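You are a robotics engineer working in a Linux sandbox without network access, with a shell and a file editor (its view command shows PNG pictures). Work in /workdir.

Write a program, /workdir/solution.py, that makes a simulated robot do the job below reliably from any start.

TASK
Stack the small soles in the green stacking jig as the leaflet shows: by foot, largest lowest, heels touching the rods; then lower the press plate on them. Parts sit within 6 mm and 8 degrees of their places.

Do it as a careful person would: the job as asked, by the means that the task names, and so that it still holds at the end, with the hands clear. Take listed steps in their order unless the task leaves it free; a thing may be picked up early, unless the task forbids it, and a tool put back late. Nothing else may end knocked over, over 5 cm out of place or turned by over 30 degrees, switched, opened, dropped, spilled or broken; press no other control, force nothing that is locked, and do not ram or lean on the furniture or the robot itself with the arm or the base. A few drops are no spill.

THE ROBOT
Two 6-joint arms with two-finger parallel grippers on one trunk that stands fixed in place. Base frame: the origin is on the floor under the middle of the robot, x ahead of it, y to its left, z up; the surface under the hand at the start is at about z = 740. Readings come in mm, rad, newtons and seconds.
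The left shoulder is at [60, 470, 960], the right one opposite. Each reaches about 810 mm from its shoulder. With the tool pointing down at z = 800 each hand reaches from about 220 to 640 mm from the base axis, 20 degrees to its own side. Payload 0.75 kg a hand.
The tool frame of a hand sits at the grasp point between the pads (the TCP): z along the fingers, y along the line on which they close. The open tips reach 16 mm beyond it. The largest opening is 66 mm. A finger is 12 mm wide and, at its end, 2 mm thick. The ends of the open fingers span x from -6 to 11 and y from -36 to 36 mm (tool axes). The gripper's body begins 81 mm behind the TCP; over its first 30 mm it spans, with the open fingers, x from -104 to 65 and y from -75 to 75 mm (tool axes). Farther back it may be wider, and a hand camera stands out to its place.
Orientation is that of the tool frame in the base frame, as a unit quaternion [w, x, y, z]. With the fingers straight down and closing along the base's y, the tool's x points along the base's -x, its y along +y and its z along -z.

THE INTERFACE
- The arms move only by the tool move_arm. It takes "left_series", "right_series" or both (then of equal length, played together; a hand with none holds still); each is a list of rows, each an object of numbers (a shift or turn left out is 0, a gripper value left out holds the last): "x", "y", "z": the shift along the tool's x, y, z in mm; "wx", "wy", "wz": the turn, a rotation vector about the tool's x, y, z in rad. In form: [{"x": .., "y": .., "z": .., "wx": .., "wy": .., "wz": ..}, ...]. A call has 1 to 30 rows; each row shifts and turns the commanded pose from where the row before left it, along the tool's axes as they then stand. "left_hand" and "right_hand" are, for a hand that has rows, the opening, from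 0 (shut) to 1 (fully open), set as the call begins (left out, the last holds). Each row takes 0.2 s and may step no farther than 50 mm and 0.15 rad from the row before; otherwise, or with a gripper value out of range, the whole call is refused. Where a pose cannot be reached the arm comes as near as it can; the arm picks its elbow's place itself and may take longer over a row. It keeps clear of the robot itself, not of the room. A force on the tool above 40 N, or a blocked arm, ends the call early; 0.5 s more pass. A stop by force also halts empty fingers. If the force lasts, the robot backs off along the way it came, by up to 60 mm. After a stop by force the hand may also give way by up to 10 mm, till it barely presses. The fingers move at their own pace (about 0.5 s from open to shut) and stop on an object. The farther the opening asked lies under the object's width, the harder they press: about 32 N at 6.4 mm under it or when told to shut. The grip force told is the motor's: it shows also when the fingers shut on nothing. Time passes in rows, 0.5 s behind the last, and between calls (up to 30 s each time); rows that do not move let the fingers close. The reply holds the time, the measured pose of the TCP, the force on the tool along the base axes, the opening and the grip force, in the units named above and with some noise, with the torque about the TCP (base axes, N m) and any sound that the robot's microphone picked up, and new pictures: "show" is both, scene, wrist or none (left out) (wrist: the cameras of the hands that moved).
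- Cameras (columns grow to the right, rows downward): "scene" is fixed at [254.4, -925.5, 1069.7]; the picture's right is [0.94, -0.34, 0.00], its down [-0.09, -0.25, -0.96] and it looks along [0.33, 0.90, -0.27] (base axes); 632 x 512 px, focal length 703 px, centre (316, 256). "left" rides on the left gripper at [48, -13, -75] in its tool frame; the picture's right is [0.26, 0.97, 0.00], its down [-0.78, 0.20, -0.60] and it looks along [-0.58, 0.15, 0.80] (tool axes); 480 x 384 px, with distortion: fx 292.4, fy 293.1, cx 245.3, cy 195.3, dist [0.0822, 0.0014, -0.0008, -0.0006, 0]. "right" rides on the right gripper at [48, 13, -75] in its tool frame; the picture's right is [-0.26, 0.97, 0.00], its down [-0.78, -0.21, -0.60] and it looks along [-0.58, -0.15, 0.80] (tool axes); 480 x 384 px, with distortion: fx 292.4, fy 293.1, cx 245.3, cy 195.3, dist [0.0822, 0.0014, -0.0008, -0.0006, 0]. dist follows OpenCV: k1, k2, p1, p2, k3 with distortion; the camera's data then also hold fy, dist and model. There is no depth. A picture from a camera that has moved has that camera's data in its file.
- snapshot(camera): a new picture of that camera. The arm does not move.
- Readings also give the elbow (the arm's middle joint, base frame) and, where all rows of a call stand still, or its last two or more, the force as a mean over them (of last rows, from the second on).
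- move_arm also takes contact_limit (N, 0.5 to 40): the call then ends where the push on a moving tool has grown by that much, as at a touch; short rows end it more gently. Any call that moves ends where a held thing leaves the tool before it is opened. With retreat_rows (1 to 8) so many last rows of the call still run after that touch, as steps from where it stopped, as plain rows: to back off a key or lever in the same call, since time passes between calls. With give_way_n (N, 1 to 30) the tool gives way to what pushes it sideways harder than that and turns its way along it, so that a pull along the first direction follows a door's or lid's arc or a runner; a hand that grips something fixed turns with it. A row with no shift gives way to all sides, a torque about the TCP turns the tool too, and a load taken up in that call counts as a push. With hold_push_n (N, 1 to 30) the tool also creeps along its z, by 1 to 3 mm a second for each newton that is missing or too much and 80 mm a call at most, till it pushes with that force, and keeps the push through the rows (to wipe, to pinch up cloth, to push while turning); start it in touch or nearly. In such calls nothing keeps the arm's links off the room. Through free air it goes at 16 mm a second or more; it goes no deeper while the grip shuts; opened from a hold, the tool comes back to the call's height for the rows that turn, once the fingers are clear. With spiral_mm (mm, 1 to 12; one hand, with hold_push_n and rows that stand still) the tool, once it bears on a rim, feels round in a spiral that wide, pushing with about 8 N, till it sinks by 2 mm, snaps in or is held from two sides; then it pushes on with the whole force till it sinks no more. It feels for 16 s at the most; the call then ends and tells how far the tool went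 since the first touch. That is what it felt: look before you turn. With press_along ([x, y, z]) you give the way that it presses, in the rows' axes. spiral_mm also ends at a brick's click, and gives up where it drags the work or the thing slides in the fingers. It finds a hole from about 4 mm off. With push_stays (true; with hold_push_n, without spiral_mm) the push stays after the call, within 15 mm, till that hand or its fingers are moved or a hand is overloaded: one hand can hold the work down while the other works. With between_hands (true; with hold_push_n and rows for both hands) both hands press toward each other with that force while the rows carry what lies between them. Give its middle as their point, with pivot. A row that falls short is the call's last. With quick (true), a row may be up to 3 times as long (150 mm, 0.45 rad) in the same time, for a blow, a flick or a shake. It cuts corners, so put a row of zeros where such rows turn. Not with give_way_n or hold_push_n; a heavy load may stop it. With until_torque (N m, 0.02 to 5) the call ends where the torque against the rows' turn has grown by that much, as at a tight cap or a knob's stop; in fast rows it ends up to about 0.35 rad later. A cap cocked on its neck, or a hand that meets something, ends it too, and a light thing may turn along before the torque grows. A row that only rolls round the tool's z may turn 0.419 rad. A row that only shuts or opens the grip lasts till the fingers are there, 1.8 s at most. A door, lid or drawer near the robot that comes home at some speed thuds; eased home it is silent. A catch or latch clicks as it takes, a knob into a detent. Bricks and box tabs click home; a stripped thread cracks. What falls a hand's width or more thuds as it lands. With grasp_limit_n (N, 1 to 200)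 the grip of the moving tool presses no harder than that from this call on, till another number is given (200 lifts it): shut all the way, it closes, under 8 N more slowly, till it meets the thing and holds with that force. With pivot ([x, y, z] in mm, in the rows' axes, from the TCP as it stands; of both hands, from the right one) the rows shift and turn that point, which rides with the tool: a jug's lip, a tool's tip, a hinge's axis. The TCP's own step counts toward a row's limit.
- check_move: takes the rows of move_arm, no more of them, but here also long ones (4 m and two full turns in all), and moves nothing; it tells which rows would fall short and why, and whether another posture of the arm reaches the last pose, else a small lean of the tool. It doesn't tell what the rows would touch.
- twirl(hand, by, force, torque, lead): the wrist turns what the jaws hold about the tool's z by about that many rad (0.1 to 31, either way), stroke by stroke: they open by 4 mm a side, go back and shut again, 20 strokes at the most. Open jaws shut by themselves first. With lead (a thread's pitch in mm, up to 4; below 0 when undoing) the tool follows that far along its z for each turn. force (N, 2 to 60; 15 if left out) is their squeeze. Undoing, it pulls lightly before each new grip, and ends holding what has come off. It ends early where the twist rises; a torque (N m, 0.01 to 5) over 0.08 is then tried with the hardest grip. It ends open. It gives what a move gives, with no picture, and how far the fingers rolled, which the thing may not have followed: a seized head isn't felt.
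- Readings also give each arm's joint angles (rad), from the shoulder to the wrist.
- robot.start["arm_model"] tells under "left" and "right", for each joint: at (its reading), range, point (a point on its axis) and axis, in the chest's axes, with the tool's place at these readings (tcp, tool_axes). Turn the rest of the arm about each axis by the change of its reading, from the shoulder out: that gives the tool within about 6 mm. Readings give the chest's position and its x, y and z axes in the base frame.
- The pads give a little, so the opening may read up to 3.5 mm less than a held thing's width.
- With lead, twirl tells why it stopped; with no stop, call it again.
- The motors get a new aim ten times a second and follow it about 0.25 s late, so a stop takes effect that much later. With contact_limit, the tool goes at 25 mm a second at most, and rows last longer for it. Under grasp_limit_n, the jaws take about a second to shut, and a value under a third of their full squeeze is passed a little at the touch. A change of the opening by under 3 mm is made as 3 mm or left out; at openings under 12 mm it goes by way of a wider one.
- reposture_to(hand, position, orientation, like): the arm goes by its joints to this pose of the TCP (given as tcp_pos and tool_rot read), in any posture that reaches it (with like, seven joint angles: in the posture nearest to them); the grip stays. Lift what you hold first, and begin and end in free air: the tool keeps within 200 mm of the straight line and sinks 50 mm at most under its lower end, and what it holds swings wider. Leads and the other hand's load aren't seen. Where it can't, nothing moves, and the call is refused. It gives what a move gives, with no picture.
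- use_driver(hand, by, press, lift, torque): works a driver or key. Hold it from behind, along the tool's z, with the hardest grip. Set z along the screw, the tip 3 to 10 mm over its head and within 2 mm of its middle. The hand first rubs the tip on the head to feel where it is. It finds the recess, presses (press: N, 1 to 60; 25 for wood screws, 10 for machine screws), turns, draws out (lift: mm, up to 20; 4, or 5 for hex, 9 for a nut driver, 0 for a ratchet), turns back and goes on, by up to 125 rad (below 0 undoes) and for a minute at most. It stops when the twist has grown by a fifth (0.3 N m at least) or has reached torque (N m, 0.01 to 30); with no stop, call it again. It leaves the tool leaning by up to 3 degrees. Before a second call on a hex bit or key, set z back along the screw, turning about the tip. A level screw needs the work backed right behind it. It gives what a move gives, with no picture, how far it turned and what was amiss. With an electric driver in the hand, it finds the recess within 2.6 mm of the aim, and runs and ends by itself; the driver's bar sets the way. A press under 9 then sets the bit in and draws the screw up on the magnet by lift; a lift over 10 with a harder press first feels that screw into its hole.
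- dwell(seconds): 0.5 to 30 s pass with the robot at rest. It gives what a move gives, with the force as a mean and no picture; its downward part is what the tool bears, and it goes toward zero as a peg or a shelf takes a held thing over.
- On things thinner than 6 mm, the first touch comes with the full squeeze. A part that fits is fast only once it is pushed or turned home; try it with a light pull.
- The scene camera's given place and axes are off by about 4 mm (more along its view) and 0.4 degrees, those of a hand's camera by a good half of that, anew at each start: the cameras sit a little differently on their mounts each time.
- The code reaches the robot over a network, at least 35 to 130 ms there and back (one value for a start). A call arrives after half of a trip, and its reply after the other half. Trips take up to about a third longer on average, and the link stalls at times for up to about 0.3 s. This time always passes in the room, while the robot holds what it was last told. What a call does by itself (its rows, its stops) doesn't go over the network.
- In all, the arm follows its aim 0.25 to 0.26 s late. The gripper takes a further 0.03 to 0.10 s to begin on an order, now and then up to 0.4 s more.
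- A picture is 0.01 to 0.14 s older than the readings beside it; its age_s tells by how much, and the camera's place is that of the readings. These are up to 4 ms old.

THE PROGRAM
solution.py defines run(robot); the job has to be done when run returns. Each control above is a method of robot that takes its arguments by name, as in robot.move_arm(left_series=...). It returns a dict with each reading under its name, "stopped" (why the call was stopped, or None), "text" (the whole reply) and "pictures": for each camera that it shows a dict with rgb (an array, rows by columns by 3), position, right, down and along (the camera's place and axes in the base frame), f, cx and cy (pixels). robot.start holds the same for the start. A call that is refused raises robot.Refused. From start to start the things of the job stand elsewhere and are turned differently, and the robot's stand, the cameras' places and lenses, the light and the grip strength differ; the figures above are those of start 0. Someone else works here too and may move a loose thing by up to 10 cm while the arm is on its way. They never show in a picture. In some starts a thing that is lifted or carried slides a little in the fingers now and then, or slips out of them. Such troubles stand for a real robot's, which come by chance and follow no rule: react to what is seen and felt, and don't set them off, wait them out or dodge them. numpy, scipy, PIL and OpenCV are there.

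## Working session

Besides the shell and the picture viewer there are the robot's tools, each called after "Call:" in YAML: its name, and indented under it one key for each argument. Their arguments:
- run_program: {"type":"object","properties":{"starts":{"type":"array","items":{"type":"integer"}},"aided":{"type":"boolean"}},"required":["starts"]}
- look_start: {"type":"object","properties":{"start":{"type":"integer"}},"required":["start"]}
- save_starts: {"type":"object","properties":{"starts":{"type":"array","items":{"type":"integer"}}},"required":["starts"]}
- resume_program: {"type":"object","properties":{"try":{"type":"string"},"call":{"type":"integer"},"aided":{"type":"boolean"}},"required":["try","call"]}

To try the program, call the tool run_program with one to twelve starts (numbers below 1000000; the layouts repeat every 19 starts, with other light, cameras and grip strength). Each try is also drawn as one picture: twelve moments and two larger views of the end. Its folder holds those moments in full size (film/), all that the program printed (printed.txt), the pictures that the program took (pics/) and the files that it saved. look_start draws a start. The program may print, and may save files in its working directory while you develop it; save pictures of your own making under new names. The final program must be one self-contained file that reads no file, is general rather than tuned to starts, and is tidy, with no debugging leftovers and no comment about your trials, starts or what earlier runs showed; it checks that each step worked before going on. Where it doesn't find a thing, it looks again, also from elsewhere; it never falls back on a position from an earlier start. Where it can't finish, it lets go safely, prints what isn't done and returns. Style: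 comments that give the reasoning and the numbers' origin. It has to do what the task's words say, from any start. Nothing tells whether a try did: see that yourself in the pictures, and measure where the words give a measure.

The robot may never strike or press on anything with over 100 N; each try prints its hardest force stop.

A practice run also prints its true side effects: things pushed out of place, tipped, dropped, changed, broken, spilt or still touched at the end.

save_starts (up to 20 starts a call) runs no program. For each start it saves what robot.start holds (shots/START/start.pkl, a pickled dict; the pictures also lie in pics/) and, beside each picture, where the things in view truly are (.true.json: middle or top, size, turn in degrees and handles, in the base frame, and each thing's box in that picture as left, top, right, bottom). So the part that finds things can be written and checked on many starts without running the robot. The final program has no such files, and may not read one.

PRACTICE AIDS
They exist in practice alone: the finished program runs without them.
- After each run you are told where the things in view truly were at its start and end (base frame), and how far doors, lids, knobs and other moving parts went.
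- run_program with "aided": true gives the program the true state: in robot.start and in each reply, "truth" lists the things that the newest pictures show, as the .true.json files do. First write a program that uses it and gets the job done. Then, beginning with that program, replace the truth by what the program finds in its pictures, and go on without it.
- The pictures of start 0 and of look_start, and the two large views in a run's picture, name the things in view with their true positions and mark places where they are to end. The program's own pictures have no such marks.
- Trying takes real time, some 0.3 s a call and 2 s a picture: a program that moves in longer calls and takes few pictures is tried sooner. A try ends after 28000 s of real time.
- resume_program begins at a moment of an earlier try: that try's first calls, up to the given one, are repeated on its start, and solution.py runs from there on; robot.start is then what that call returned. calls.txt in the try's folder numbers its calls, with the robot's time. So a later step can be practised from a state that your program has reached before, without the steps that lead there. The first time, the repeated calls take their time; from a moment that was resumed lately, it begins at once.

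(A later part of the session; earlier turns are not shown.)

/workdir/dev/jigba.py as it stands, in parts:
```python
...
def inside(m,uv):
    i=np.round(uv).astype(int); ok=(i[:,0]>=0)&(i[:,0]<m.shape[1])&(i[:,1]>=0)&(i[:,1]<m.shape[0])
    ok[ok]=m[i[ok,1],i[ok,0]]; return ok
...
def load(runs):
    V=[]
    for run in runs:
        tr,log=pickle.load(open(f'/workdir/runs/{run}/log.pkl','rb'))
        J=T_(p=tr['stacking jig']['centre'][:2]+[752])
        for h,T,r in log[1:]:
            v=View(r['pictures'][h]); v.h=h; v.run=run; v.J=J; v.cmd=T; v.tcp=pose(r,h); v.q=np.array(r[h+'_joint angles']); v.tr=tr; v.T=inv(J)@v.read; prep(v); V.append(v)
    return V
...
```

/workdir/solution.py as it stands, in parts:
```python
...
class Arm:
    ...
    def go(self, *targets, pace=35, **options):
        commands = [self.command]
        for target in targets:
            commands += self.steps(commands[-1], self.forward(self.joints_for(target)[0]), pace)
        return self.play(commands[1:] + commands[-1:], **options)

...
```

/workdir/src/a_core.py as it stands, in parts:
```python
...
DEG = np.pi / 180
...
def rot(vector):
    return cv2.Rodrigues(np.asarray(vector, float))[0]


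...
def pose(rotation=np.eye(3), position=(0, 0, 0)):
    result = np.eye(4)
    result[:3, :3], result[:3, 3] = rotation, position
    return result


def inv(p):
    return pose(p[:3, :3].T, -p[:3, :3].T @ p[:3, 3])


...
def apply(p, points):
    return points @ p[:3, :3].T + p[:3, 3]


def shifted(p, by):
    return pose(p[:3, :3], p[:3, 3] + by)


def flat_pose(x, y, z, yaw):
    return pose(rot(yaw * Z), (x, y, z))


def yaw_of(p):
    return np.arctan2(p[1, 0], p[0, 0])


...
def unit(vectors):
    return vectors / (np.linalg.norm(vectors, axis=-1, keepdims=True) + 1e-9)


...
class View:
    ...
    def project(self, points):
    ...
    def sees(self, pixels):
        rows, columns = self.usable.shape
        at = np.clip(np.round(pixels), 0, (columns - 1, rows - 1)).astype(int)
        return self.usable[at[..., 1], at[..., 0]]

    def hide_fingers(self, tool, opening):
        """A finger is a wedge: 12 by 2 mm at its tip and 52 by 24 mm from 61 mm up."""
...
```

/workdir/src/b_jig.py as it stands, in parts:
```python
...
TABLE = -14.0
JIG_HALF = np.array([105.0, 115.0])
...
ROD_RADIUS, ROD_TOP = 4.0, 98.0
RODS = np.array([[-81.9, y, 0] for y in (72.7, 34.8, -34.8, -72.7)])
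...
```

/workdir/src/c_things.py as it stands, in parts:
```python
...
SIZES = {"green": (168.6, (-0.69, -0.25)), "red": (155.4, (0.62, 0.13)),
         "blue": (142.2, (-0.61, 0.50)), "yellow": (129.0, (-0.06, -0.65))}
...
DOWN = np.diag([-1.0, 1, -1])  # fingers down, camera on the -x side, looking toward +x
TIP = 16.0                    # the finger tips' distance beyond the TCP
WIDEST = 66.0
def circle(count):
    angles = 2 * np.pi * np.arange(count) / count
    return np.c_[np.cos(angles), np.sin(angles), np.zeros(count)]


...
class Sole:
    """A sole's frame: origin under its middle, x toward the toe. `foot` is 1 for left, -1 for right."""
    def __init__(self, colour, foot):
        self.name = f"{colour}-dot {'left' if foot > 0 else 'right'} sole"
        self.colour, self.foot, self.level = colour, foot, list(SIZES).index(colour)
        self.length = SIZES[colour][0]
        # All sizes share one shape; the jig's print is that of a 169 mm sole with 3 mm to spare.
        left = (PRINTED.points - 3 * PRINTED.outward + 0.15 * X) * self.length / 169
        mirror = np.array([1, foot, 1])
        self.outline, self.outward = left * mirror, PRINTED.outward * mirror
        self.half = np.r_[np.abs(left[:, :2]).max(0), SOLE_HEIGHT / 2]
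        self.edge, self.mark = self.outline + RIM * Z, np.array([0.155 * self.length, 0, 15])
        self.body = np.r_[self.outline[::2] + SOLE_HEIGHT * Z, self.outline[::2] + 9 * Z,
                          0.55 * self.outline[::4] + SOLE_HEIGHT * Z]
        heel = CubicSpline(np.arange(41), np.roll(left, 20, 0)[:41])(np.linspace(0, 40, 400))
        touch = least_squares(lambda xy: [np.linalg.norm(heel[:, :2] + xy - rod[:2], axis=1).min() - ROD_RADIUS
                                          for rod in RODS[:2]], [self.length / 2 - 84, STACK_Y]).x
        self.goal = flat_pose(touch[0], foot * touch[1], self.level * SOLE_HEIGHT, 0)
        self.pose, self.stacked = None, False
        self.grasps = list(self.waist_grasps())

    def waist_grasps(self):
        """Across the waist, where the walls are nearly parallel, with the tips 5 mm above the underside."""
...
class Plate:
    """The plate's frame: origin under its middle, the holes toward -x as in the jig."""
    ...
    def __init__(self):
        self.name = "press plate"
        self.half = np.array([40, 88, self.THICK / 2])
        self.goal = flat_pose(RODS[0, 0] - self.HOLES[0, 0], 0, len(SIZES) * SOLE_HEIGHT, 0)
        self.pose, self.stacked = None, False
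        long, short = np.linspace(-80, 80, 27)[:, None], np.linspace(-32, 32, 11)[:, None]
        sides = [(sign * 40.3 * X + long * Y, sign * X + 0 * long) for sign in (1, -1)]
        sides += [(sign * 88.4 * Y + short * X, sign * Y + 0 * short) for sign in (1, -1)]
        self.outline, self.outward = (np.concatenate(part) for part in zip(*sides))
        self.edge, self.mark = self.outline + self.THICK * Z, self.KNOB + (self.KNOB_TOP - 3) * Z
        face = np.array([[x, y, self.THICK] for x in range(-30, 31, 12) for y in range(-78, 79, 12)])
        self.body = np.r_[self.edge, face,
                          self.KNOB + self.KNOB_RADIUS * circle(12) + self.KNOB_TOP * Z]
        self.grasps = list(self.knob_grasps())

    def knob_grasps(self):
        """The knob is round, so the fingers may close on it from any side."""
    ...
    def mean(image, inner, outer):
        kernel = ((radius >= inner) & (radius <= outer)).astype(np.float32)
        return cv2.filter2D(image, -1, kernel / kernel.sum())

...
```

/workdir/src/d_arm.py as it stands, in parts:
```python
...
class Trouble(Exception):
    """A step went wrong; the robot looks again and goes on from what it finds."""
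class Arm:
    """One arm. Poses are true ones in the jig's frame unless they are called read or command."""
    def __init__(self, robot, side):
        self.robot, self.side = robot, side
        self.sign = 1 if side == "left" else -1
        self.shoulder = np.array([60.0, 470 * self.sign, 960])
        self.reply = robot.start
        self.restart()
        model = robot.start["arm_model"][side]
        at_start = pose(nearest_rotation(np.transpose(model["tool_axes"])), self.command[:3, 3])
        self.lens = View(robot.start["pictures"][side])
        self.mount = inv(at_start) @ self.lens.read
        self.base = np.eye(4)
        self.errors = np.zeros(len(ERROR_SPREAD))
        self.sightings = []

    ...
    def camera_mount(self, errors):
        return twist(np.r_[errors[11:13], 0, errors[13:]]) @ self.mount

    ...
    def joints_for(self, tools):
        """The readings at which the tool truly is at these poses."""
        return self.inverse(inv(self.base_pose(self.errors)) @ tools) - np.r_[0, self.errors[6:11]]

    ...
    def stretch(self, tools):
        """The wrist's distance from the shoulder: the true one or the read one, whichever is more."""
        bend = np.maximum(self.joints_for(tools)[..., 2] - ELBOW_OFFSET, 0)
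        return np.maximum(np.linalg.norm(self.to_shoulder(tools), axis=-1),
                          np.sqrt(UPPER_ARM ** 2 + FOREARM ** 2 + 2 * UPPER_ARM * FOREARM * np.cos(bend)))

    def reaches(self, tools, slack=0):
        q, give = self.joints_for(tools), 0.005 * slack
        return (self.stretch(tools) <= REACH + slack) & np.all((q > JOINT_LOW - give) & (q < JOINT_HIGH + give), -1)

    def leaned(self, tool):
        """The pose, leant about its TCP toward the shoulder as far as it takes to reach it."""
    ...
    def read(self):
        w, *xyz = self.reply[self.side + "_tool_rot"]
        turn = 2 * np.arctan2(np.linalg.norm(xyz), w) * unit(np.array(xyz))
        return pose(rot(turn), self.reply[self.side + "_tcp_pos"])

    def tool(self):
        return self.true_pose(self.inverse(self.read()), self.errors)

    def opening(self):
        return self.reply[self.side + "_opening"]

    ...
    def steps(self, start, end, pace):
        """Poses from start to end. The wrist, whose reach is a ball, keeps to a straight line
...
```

```bash
cd /workdir && cat > src/e_plan.py <<'E'


# ---------------------------------------------------------------- planning

# What stands fast: the rods' skins, the jig's upper edge and, 30 mm behind the jig, the leaflet,
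# which leans back by half its height.
FIXTURES = np.concatenate(
    [rod + ROD_RADIUS * circle(6) + z * Z for rod in RODS for z in np.linspace(2, ROD_TOP, 13)]
    + [[[x, y, 0] for x in np.linspace(-1, 1, 15) * JIG_HALF[0] for y in (-JIG_HALF[1], JIG_HALF[1])],
       [[x, y, 0] for x in (-JIG_HALF[0], JIG_HALF[0]) for y in np.linspace(-1, 1, 15) * JIG_HALF[1]],
       [[135 + up / 2, y, TABLE + up] for up in range(10, 271, 20) for y in range(-260, 261, 20)]])
FLOOR = 2.0                   # nothing that is not modelled (boards, the plate's block) is higher
# Where a part is put down to change hands or grip: on the table between the jig and the robot.
SHELF = np.array([[-232.0, -140], [-116, 140]])
RELAYS = [flat_pose(x, y, TABLE, yaw * DEG) for x in (-192, -174, -156) for y in range(-75, 76, 15)
          for yaw in range(0, 360, 15)]


def box_distance(*beyond):
    """Distance to a box from how far a point lies beyond each pair of its faces; below 0 inside."""
    beyond = np.stack(beyond)
    return np.linalg.norm(np.maximum(beyond, 0), axis=0) + np.minimum(beyond.max(0), 0)


def in_frames(frames, points):
    return (points - frames[..., None, :3, 3]) @ frames[..., :3, :3]


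def hand_clearance(arm, tools, opening, obstacles):
    """The least distance from the hand to the obstacle points, for each pose. The hand's shape
    is the task's figures, refined from pictures that one hand took of the other."""
    tcps = np.reshape(tools, (-1, 4, 4))[:, :3, 3]
    near = np.all((obstacles > tcps.min(0) - (200, 200, 50)) & (obstacles < tcps.max(0) + 200), axis=1)
    x, y, z = np.moveaxis(in_frames(tools, np.r_[obstacles[near], [1e4 * Z]]).astype(np.float32), -1, 0)
    flare, wide = np.clip((TIP - z) / 61, 0, 1), np.abs(y)
    half = 1 + 11 * flare
    fingers = box_distance(np.abs(x) - 6 - 20 * flare, np.abs(wide - np.reshape(opening, (-1, 1)) / 2 - half) - half,
                           np.abs(z + 30) - 46)
    rails = box_distance(np.abs(x + 1.5) - 23.5, wide - 76, np.abs(z + 90) - 15)
    body = box_distance(np.abs(x + 15) - 55, wide - 45, np.abs(z + 180) - 72)
    camera = box_distance(np.abs(x - 44) - 22, np.abs(y + 13 * arm.sign) - 14, np.abs(z + 90) - 22)
    # The housing opposite the camera is tilted by 25 degrees.
    across, out = 0.906 * (x + 82.5) - 0.423 * (z + 104.6), 0.423 * (x + 82.5) + 0.906 * (z + 104.6)
    housing = box_distance(np.abs(across) - 23, wide - 24, np.abs(out + 20) - 22)
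    return np.minimum.reduce([fingers, rails, body, camera, housing]).min(-1)


def load_clearance(thing, poses, obstacles):
    local = np.abs(in_frames(poses, obstacles) - thing.half * Z) - thing.half
    lowest = (poses[:, None, 2, :3] * thing.outline).sum(-1).min(1) + poses[:, 2, 3]
    return np.minimum(box_distance(*np.moveaxis(local, -1, 0)).min(-1), lowest - FLOOR)


def route(arm, start, goal, obstacles, load=None, held=None):
    """Waypoints from start to goal: up, across and down, as low as there is room.

    A load that slips then has little way to fall. `held` is the load's pose in the tool's frame.
    """
    travel = goal[:3, 3] - start[:3, 3]
    aside = unit(np.cross(Z, travel))
    low = max(start[2, 3], goal[2, 3], 40)
    options = [(rise, swerve) for rise in (0, 15, 35, 60, 90, 130, 170) for swerve in (0, 70, -70, 140, -140, 200, -200)]
    best = (-np.inf, None)
    for rise, swerve in sorted(options, key=lambda option: 4 * option[0] + abs(option[1]) * (1 if load else 9)):
        stops = [arm.leaned(shifted(end, (low + rise - end[2, 3]) * Z)) for end in (start, goal)]
        if swerve:
            between = arm.steps(*stops, 20)
            stops.insert(1, arm.leaned(shifted(between[(len(between) - 1) // 2], swerve * aside)))
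        tools = np.array(stops[:1] + [tool for a, b in zip(stops, stops[1:]) for tool in arm.steps(a, b, 15)])
        if not arm.reaches(tools, slack=5).all():
            continue
        room = hand_clearance(arm, tools, arm.opening(), obstacles).min()
        if load:
            room = min(room, load_clearance(load, tools @ held, obstacles).min())
        # A long move is followed within some 8 mm, and the arm hangs 11 mm lower on its way up.
        if room >= 14:
            return stops + [goal]
        best = max(best, (room, stops + [goal]), key=lambda found: found[0])
    if best[0] < 5:
        raise Trouble(f"the {arm.side} arm has no free way")
    return best[1]


def viewpoint(arm, points, distance, obstacles, avoid=()):
    """The tool pose that shows these points best; it differs from those at the joint angles in `avoid`."""
    middle, mount = points.mean(0), arm.camera_mount(arm.errors)
    axis = unit(np.cross(Z, apply(arm.base, arm.shoulder) - middle))
    tools = []
    for lean in (0, 12, 24, 36):
        for yaw in range(0, 360, 20):
            rotation = rot(lean * DEG * axis) @ rot(yaw * DEG * Z) @ DOWN
            # The free part of the picture: ahead of the fingers and between them.
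            for ahead in (0.18, 0.35, 0.6):
                ray = rotation @ unit(np.array([-ahead, -mount[1, 3] / distance, 1]))
                tools.append(pose(rotation, middle - distance * ray - rotation @ mount[:3, 3]))
    tools = np.array(tools)
    tools = tools[arm.reaches(tools) & (tools[:, 2, 3] > 50)]
    if len(tools):
        tools = tools[hand_clearance(arm, tools, WIDEST, obstacles) > 25]
    if not len(tools):
        raise Trouble(f"the {arm.side} arm finds no place to look from")
    cameras, joints = tools @ mount, arm.joints_for(tools)
    seen = arm.lens.sees(arm.lens.project(in_frames(cameras, points))).mean(1)
    slant = np.arccos(unit(cameras[:, :3, 3] - middle)[:, 2]) / DEG
    cost = -100 * seen + (slant / 9) ** 2 + 4 * np.abs(joints - arm.joints_for(arm.tool())).max(1)
    for earlier in avoid:
        cost += 40 * np.exp(-np.sum(((joints - earlier) / (0.3, 0.3, 0.6, 0.3, 0.3, 1)) ** 2, axis=1))
    return tools[cost.argmin()]


def rolled(thing, spot, roll):
    """The thing at that spot, rolled about its length so that it stands on one edge."""
    middle = pose(position=thing.half * Z)
    return shifted(spot, 0.85 * thing.half[1] * abs(np.sin(roll)) * Z) @ middle @ pose(rot(roll * X)) @ inv(middle)


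def rate(arm, thing, grasps, spot, obstacles=None, taking=False):
    """For each grasp, the cost of having the thing at that spot, and the roll that this takes.

    A sole can only be leant freely about the line on which the fingers close. Where that does not
    bring it within reach, the hand also rolls a little, and the sole drops flat as it is let go.
    """
    in_hand = np.array([grasp.tool for grasp in grasps])
    costs, rolls, tools = np.full(len(grasps), np.inf), np.zeros(len(grasps)), spot @ in_hand
    for roll in thing.rolls:
        trial = rolled(thing, spot, roll * DEG) @ in_hand
        cost = (roll / (1.5 if taking else 3)) ** 2 + np.maximum((arm.stretch(trial) - 575) / 10, 0) ** 2
        better = arm.reaches(trial) & (cost < costs)
        costs[better], rolls[better], tools[better] = cost[better], roll * DEG, trial[better]
    live = np.flatnonzero(np.isfinite(costs))
    if obstacles is not None and len(live):
        beside = obstacles[apply(inv(spot), obstacles)[:, 2] > 4]
        openings = np.array([grasps[k].opening for k in live])
        room = np.min([hand_clearance(arm, tools[live] + pose(0, shift) - pose(0), openings, beside)
                       for shift in ((-2, 0, -2), (3, 0, 15), (8, 0, 35), (8, 0, 60))], axis=0)
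        costs[live] += np.where(room > 0.5, np.maximum(9 - room, 0) ** 2 / 3, np.inf)
    return costs, rolls


def free_relays(thing, obstacles):
    for spot in RELAYS:
        outline = apply(spot, thing.outline)[:, :2]
        if np.all((outline >= SHELF[0]) & (outline <= SHELF[1])):
            room = load_clearance(thing, shifted(spot, 3 * Z)[None], obstacles * [1, 1, 0] + (TABLE + 5) * Z, floor=False)[0]
            if room > 8:
                yield spot, max(25 - room, 0) / 4 + max(np.abs(outline[:, 1]).max() - 110, 0) / 6


def plan(thing, arms, obstacles, aside=False):
    """The next carry for a thing: arm, grasp, roll at the pick, and where to put it.

    Straight to its place if one grasp serves for both ends; else to the table, turned so that the
    better arm can take it on from there. With `aside` it is only cleared out of the way.
    """
    own = np.array([grasp.cost for grasp in thing.grasps])
    picks = {arm: rate(arm, thing, thing.grasps, thing.pose, obstacles, taking=True) for arm in arms}
    first = {arm: own + picks[arm][0] for arm in arms}
    last = {arm: own + rate(arm, thing, thing.grasps, thing.goal, obstacles)[0] for arm in arms}

    def cheapest(costs):
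        arm = min(arms, key=lambda arm: costs[arm].min())
        return costs[arm].min(), arm, costs[arm].argmin()

    def by_way_of(spot, near):
        there = {arm: rate(arm, thing, thing.grasps, spot, near)[0] for arm in arms}
        cost, arm, index = cheapest({arm: first[arm] + there[arm] for arm in arms})
        onward = cheapest({arm: last[arm] + there[arm] for arm in arms})[0]
        return cost + (0 if aside else min(onward, 200)), arm, index

    best = (*cheapest({arm: first[arm] + last[arm] - own for arm in arms}), thing.goal)
    if aside or best[0] > 15:
        # Reach alone is quick to judge; only the most promising spots are checked for room.
        spots = sorted(free_relays(thing, obstacles), key=lambda found: by_way_of(found[0], None)[0] + found[1])
        options = [] if aside else [best]
        for spot, crowding in spots[:8]:
            cost, arm, index = by_way_of(spot, obstacles)
            options.append((cost + crowding + 12, arm, index, spot))
        best = min(options, key=lambda option: option[0], default=(np.inf,) * 4)
    cost, arm, index, spot = best
    if not np.isfinite(cost):
        raise Trouble(f"no grasp serves for the {thing.name}")
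    return arm, thing.grasps[index], picks[arm][1][index], spot
E
python3 - <<'E'
s=open('/workdir/src/e_plan.py').read()
s=s.replace('''            room = load_clearance(thing, shifted(spot, 3 * Z)[None], obstacles * [1, 1, 0] + (TABLE + 5) * Z, floor=False)[0]
''','''            room = box_distance(*(np.abs(apply(inv(spot), obstacles)) - thing.half).T[:2]).min()
''')
s=s.replace("tools[live] + pose(0, shift) - pose(0)","pose(position=shift) @ tools[live]")
open('/workdir/src/e_plan.py','w').write(s)
s=open('/workdir/src/c_things.py').read()
s=s.replace("        self.grasps = list(self.waist_grasps())\n","        self.grasps, self.rolls = list(self.waist_grasps()), (0, 3, -3, 6, -6, 9, -9)\n")
s=s.replace("        self.grasps = list(self.knob_grasps())\n","        self.grasps, self.rolls = list(self.knob_grasps()), (0,)\n")
open('/workdir/src/c_things.py','w').write(s)
s=open('/workdir/src/d_arm.py').read()
s=s.replace('''        self.mount = inv(at_start) @ self.lens.read
''','''        self.mount = inv(at_start) @ self.lens.read
        self.lens.pose = np.eye(4)
        self.lens.hide_fingers(inv(self.mount), WIDEST)
''')
open('/workdir/src/d_arm.py','w').write(s)
E
cat > dev/plantest.py <<'E'
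exec(open('/workdir/dev/common.py').read())
import json,time
class R: pass
def layout(n):
    T={}
    for f in sorted(glob.glob(f'/workdir/shots/{n}/pics/*.true.json')):
        for t in json.load(open(f))['things']: T[t['name']]=t
    r=R(); r.start=pickle.load(open(f'/workdir/shots/{n}/start.pkl','rb'))
    j=np.array(T['stacking jig']['centre'][:2]+[754.]); arms=[Arm(r,s) for s in('left','right')]
    for a in arms: a.base=pose(position=-j)
    things=[Sole(c,f) for c in SIZES for f in(1,-1)]+[Plate()]
    for t in things:
        c=np.array(T[t.name]['centre'])-j; t.pose=flat_pose(c[0],c[1],c[2]-(17 if t is things[-1] else 9.5),(T[t.name]['yaw']+90)*DEG)
    return j,arms,things
def desc(t,g):
    z=g.tool[:3,2]; tip=g.tool[:3,3]+16*z
    if isinstance(t,Plate): return 'az%d l%d'%(np.arctan2(g.tool[1,0],g.tool[0,0])/DEG,np.arccos(-z[2])/DEG+.5)
    return '%s x%d l%d'%('F' if g.tool[0,0]>0 else 'U',tip[0],round(np.arctan2(z[0],-z[2])/DEG))
if __name__=='__main__':
  for n in map(int,sys.argv[1:]):
    j,arms,things=layout(n); t0=time.time(); out=[]
    for t in things:
        obs=np.concatenate([FIXTURES]+[apply(o.pose,o.body) for o in things if o is not t]); s=(t.name[0]+t.name.split()[1][0].upper())+':'
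        for leg in range(4):
            try: arm,g,roll,spot=plan(t,arms,obs)
            except Trouble as e: s+=' FAIL'; t.pose=t.goal; break
            c,r=rate(arm,t,[g],spot,obs); c0,_=rate(arm,t,[g],t.pose,obs,True)
            s+=' %s[%s%s%s c%d,%d]'%(arm.side[0],desc(t,g),' pr%d'%round(roll/DEG) if roll else '',' r%d'%round(r[0]/DEG) if r[0] else '',c0[0],c[0]); t.pose=spot
            if spot is t.goal: break
            s+='(%d,%d,%d)'%(*spot[:2,3],yaw_of(spot)/DEG)
        out.append(s)
    print(n,j[:2],'%.0fs'%(time.time()-t0)); print('  '+' | '.join(out))
E
python3 dev/plantest.py 0 3 10 11 8 4
```

```text
0 [540. -30.] 10s
  gL: r[F x-21 l0 c0,0](-192,-15,-90) l[F x-14 l15 r-6 c0,5] | gR: l[F x-21 l0 c0,0](-192,-15,-90) r[F x-21 l10 c0,0] | rL: r[F x-20 l0 c0,0](-192,-30,-90) l[F x-41 l15 c0,0] | rR: l[F x-20 l0 c0,0](-192,-15,-90) r[F x-20 l5 c0,0] | bL: l[F x-18 l20 c12,1] | bR: l[F x-18 l0 c0,0](-192,-15,-90) r[F x-18 l5 c0,0] | yL: l[F x-16 l15 r-3 c0,2] | yR: r[F x-16 l5 c0,0] | pP: r[az59 l15 c0,0]
3 [540.  20.] 4s
  gL: r[F x-21 l0 c0,0](-192,-15,-90) l[F x-21 l10 c0,0] | gR: l[F x-21 l0 c0,0](-192,-15,75) r[F x-14 l15 r3 c0,3] | rL: r[F x-20 l0 c0,0](-192,-30,-90) l[F x-20 l10 c0,0] | rR: l[F x-41 l40 c0,1] | bL: l[F x-18 l5 c10,0] | bR: l[F x-28 l40 c0,2] | yL: l[F x-16 l10 c0,0] | yR: r[F x-16 l15 c0,1] | pP: r[az75 l25 c0,0]
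10 [540.  70.] 2s
  gL: r[F x-21 l15 c0,0](-192,30,90) l[F x-21 l0 c0,0] | gR: l[F x-6 l20 r-6 c0,8] | rL: r[F x-20 l10 c0,0](-192,30,75) l[F x-20 l0 c0,0] | rR: l[F x-41 l20 c0,0] | bL: l[F x-18 l0 c0,0] | bR: l[F x-18 l25 c0,1] | yL: l[F x-16 l10 c0,0] | yR: r[F x-10 l35 c0,4] | pP: r[az75 l35 c0,2]
11 [490.  20.] 1s
  gL: r[U x-45 l40 r6 c0,19] | gR: l[F x-14 l15 r-9 c0,13] | rL: r[F x-31 l40 r3 c0,7] | rR: l[F x-41 l25 c0,0] | bL: l[F x-18 l-5 c5,0] | bR: l[F x-18 l30 c0,1] | yL: l[F x-16 l0 c0,0] | yR: r[F x-16 l5 c0,0] | pP: r[az30 l15 c0,0]
8 [440. 120.] 3s
  gL: r[F x-21 l5 c0,0](-192,-15,90) l[F x-21 l0 c0,0] | gR: l[F x-21 l0 c0,0] | rL: r[F x-20 l0 c0,0](-192,-30,90) l[F x-20 l0 c0,0] | rR: l[F x-20 l0 c0,0] | bL: l[F x-18 l-15 c4,0] | bR: l[F x-18 l0 c0,0] | yL: l[F x-16 l0 c0,0] | yR: r[F x-16 l15 r6 c0,6] | pP: r[az75 l30 c0,0]
4 [490. -80.] 6s
  gL: r[F x-21 l10 c0,0] | gR: l[F x-21 l0 c0,0](-192,15,-90) r[F x-21 l0 c0,0] | rL: r[F x-20 l10 c0,0] | rR: l[F x-20 l0 c0,0](-192,15,-105) r[F x-20 l0 c0,0] | bL: l[F x-18 l-15 c4,0](-192,0,75) r[F x-18 l10 c0,0] | bR: l[F x-18 l0 c0,0](-192,15,-105) r[F x-18 l0 c0,0] | yL: l[F x-10 l20 r-3 c0,2] | yR: r[F x-16 l0 c0,0] | pP: r[az-60 l15 c0,0]
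```

```bash
cd /workdir && wc -l src/*.py && cat src/a_core.py
```

```text
  201 src/a_core.py
   54 src/b_jig.py
  204 src/c_things.py
  226 src/d_arm.py
  182 src/e_plan.py
  867 total
import cv2
import numpy as np
from scipy.interpolate import CubicSpline
from scipy.ndimage import gaussian_filter1d
from scipy.optimize import least_squares

# ---------------------------------------------------------------- poses

DEG = np.pi / 180
X, Y, Z = np.eye(3)


def rot(vector):
    return cv2.Rodrigues(np.asarray(vector, float))[0]


def rotvec(matrix):
    return cv2.Rodrigues(np.ascontiguousarray(matrix[:3, :3]))[0].ravel()


def pose(rotation=np.eye(3), position=(0, 0, 0)):
    result = np.eye(4)
    result[:3, :3], result[:3, 3] = rotation, position
    return result


def inv(p):
    return pose(p[:3, :3].T, -p[:3, :3].T @ p[:3, 3])


def twist(six):
    """Pose from a rotation vector and a shift."""
    return pose(rot(six[:3]), six[3:])


def untwist(p):
    return np.r_[rotvec(p), p[:3, 3]]


def apply(p, points):
    return points @ p[:3, :3].T + p[:3, 3]


def shifted(p, by):
    return pose(p[:3, :3], p[:3, 3] + by)


def flat_pose(x, y, z, yaw):
    return pose(rot(yaw * Z), (x, y, z))


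def yaw_of(p):
    return np.arctan2(p[1, 0], p[0, 0])


def tilt_of(p):
    return np.arccos(np.clip(p[2, 2], -1, 1))


def wrap(angle):
    return (angle + np.pi) % (2 * np.pi) - np.pi


def unit(vectors):
    return vectors / (np.linalg.norm(vectors, axis=-1, keepdims=True) + 1e-9)


def nearest_rotation(matrix):
    u, _, vt = np.linalg.svd(matrix)
    return u @ vt


class Loop:
    """A closed, smooth, anticlockwise curve through knots, sampled evenly."""

    def __init__(self, knots, count):
        knots = np.array(knots + knots[:1], float)
        spline = CubicSpline(np.arange(len(knots)), knots, bc_type="periodic")
        fine = np.linspace(0, len(knots) - 1, 1000)
        length = np.r_[0, np.cumsum(np.linalg.norm(np.diff(spline(fine), axis=0), axis=1))]
        at = np.interp(np.arange(count) * length[-1] / count, length, fine)
        self.points = np.c_[spline(at), np.zeros(count)]
        self.outward = np.cross(unit(np.c_[spline(at, 1), np.zeros(count)]), Z)


# ---------------------------------------------------------------- pictures


class View:
    """One picture with its lens. `pose` is the camera's pose in the jig's frame."""

    def __init__(self, picture):
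        self.rgb = np.asarray(picture["rgb"])
        self.image = self.rgb.astype(np.float32)
        self.focal = np.array([picture["f"], picture.get("fy", picture["f"])])
        self.centre = np.array([picture["cx"], picture["cy"]])
        self.dist = np.array(picture.get("dist", np.zeros(5)), float)
        axes = np.column_stack([picture["right"], picture["down"], picture["along"]])
        self.read = pose(nearest_rotation(axes), picture["position"])
        self.pose = self.read
        self.usable = np.zeros(self.rgb.shape[:2], bool)
        self.usable[3:-3, 3:-3] = True

    def project(self, points):
        local = (points - self.pose[:3, 3]) @ self.pose[:3, :3]
        depth = np.maximum(local[..., 2], 1e-3)
        x, y = np.clip(local[..., 0] / depth, -9, 9), np.clip(local[..., 1] / depth, -9, 9)
        k1, k2, p1, p2, k3 = self.dist
        r = x * x + y * y
        gain = 1 + r * (k1 + r * (k2 + r * k3))
        bent = np.stack([x * gain + 2 * p1 * x * y + p2 * (r + 2 * x * x),
                         y * gain + 2 * p2 * x * y + p1 * (r + 2 * y * y)], -1)
        return bent * self.focal + self.centre

    def on_plane(self, pixels, height):
        """Where the pixels' rays meet the level plane at that height."""
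        matrix = np.r_[np.c_[np.diag(self.focal), self.centre], [Z]]
        plain = cv2.undistortPoints(np.reshape(pixels, (-1, 1, 2)).astype(float), matrix, self.dist)[:, 0]
        rays = np.c_[plain, np.ones(len(plain))] @ self.pose[:3, :3].T
        return self.pose[:3, 3] + rays * ((height - self.pose[2, 3]) / np.minimum(rays[:, 2], -1e-3))[:, None]

    def sample(self, image, pixels):
        pixels = np.clip(pixels, -1e4, 1e4).astype(np.float32)
        return cv2.remap(image, pixels[..., 0], pixels[..., 1], cv2.INTER_LINEAR)

    def sees(self, pixels):
        rows, columns = self.usable.shape
        at = np.clip(np.round(pixels), 0, (columns - 1, rows - 1)).astype(int)
        return self.usable[at[..., 1], at[..., 0]]

    def hide_fingers(self, tool, opening):
        """A finger is a wedge: 12 by 2 mm at its tip and 52 by 24 mm from 61 mm up."""
        hidden = np.zeros(self.usable.shape, np.uint8)
        for side in (1, -1):
            wedge = np.array([[x * (6 + 20 * up), side * (opening / 2 + y * (2 + 22 * up)), 16 - 61 * up]
                              for up in np.linspace(0, 1, 6) for x in (1, -1) for y in (0, 1)])
            cv2.fillConvexPoly(hidden, cv2.convexHull(np.clip(self.project(apply(tool, wedge)), -3e3, 3e3).astype(np.int32)), 1)
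        self.usable &= cv2.dilate(hidden, np.ones((15, 15))) == 0

    def from_above(self, image, corner, size, step):
        """`image` redrawn on the level plane through `corner`; columns run along x, rows along y."""
        x, y = np.meshgrid(np.arange(0, size[0], step), np.arange(0, size[1], step))
        return self.sample(image, self.project(np.stack([x, y, 0 * x], -1) + corner))

    def trace(self, placed, points, outward, image, score, width):
        """Looks for a model's edge across each of its points that are in view.

        `score` rates profiles of `image` that run outward in half units. A unit is a pixel, or
        0.8 mm where that is more: close up, the rounding of an edge is wider than the lens's blur.
        Gives the points, the pixels found, the edge's normals per unit, and the scores.
        """
        world, out = apply(placed, points), outward @ placed[:3, :3].T
        pixels = self.project(world)
        along = unit(self.project(world + 0.5 * np.cross(placed[:3, 2], out)) - pixels)
        size = np.maximum(1, 0.8 * self.focal[0] / np.linalg.norm(world - self.pose[:3, 3], axis=1))[:, None]
        strides = size * np.c_[-along[:, 1], along[:, 0]]
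        offsets = np.arange(-width - 3, width + 3.01, 0.5)
        scores = score(self.sample(image, pixels[:, None] + offsets[:, None] * strides[:, None]))
        best = np.where(np.abs(offsets) <= width, scores, -np.inf).argmax(1)
        before, top, after = (scores[np.arange(len(best)), best + k] for k in (-1, 0, 1))
        vertex = np.clip((before - after) / (2 * np.minimum(before - 2 * top + after, -1e-6)), -1, 1)
        found = pixels + (offsets[best] + 0.5 * vertex)[:, None] * strides
        seen = self.sees(pixels) & self.sees(found)
        top = np.where((top >= before) & (top >= after), top, 0)
        return points[seen], found[seen], (strides / size ** 2)[seen], top[seen]


class Fit:
    """The pose at which a model's edges lie best on those in some views.

    `match(view, pose, width)` gives model points, the pixels found for them within `width`,
    the edges' normals and weights (0 where nothing was found). `spread` is the prior's sigma
    (3 turns, 3 shifts) in the frame `pivot`, which is the model's own unless given.
    """

    def __init__(self, match, views, start, spread, widths, pivot=None):
        pivot = start if pivot is None else pivot
        rest = inv(pivot) @ start
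        prior = np.diag(1 / np.square(spread))
        nudges = np.diag([1e-4] * 3 + [1e-2] * 3)
        six = np.zeros(6)
        for width in widths:
            found = [match(view, pivot @ twist(six) @ rest, width) for view in views]
            weights = np.concatenate([f[3] for f in found])

            def misses(at):
                placed = pivot @ twist(at) @ rest
                return np.concatenate([((view.project(apply(placed, points)) - pixels) * normals).sum(1)
                                       for view, (points, pixels, normals, _) in zip(views, found)])

            for _ in range(3):
                miss = misses(six)
                slopes = np.column_stack([(misses(six + n) - miss) / n.sum() for n in nudges])
                robust = weights / (1 + (miss / (0.35 * width)) ** 2) ** 2
                self.information = slopes.T @ (robust[:, None] * slopes)
                six -= np.linalg.solve(self.information + prior, slopes.T @ (robust * miss) + prior @ six)
        self.pose = pivot @ twist(six) @ rest
        self.miss = misses(six)
        self.count = int(np.sum((weights > 0) & (np.abs(self.miss) < 1)))
        self.share = self.count / max(len(weights), 1)
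        self.score = np.sum((weights > 0) * np.exp(-(self.miss / 0.4) ** 2))
```

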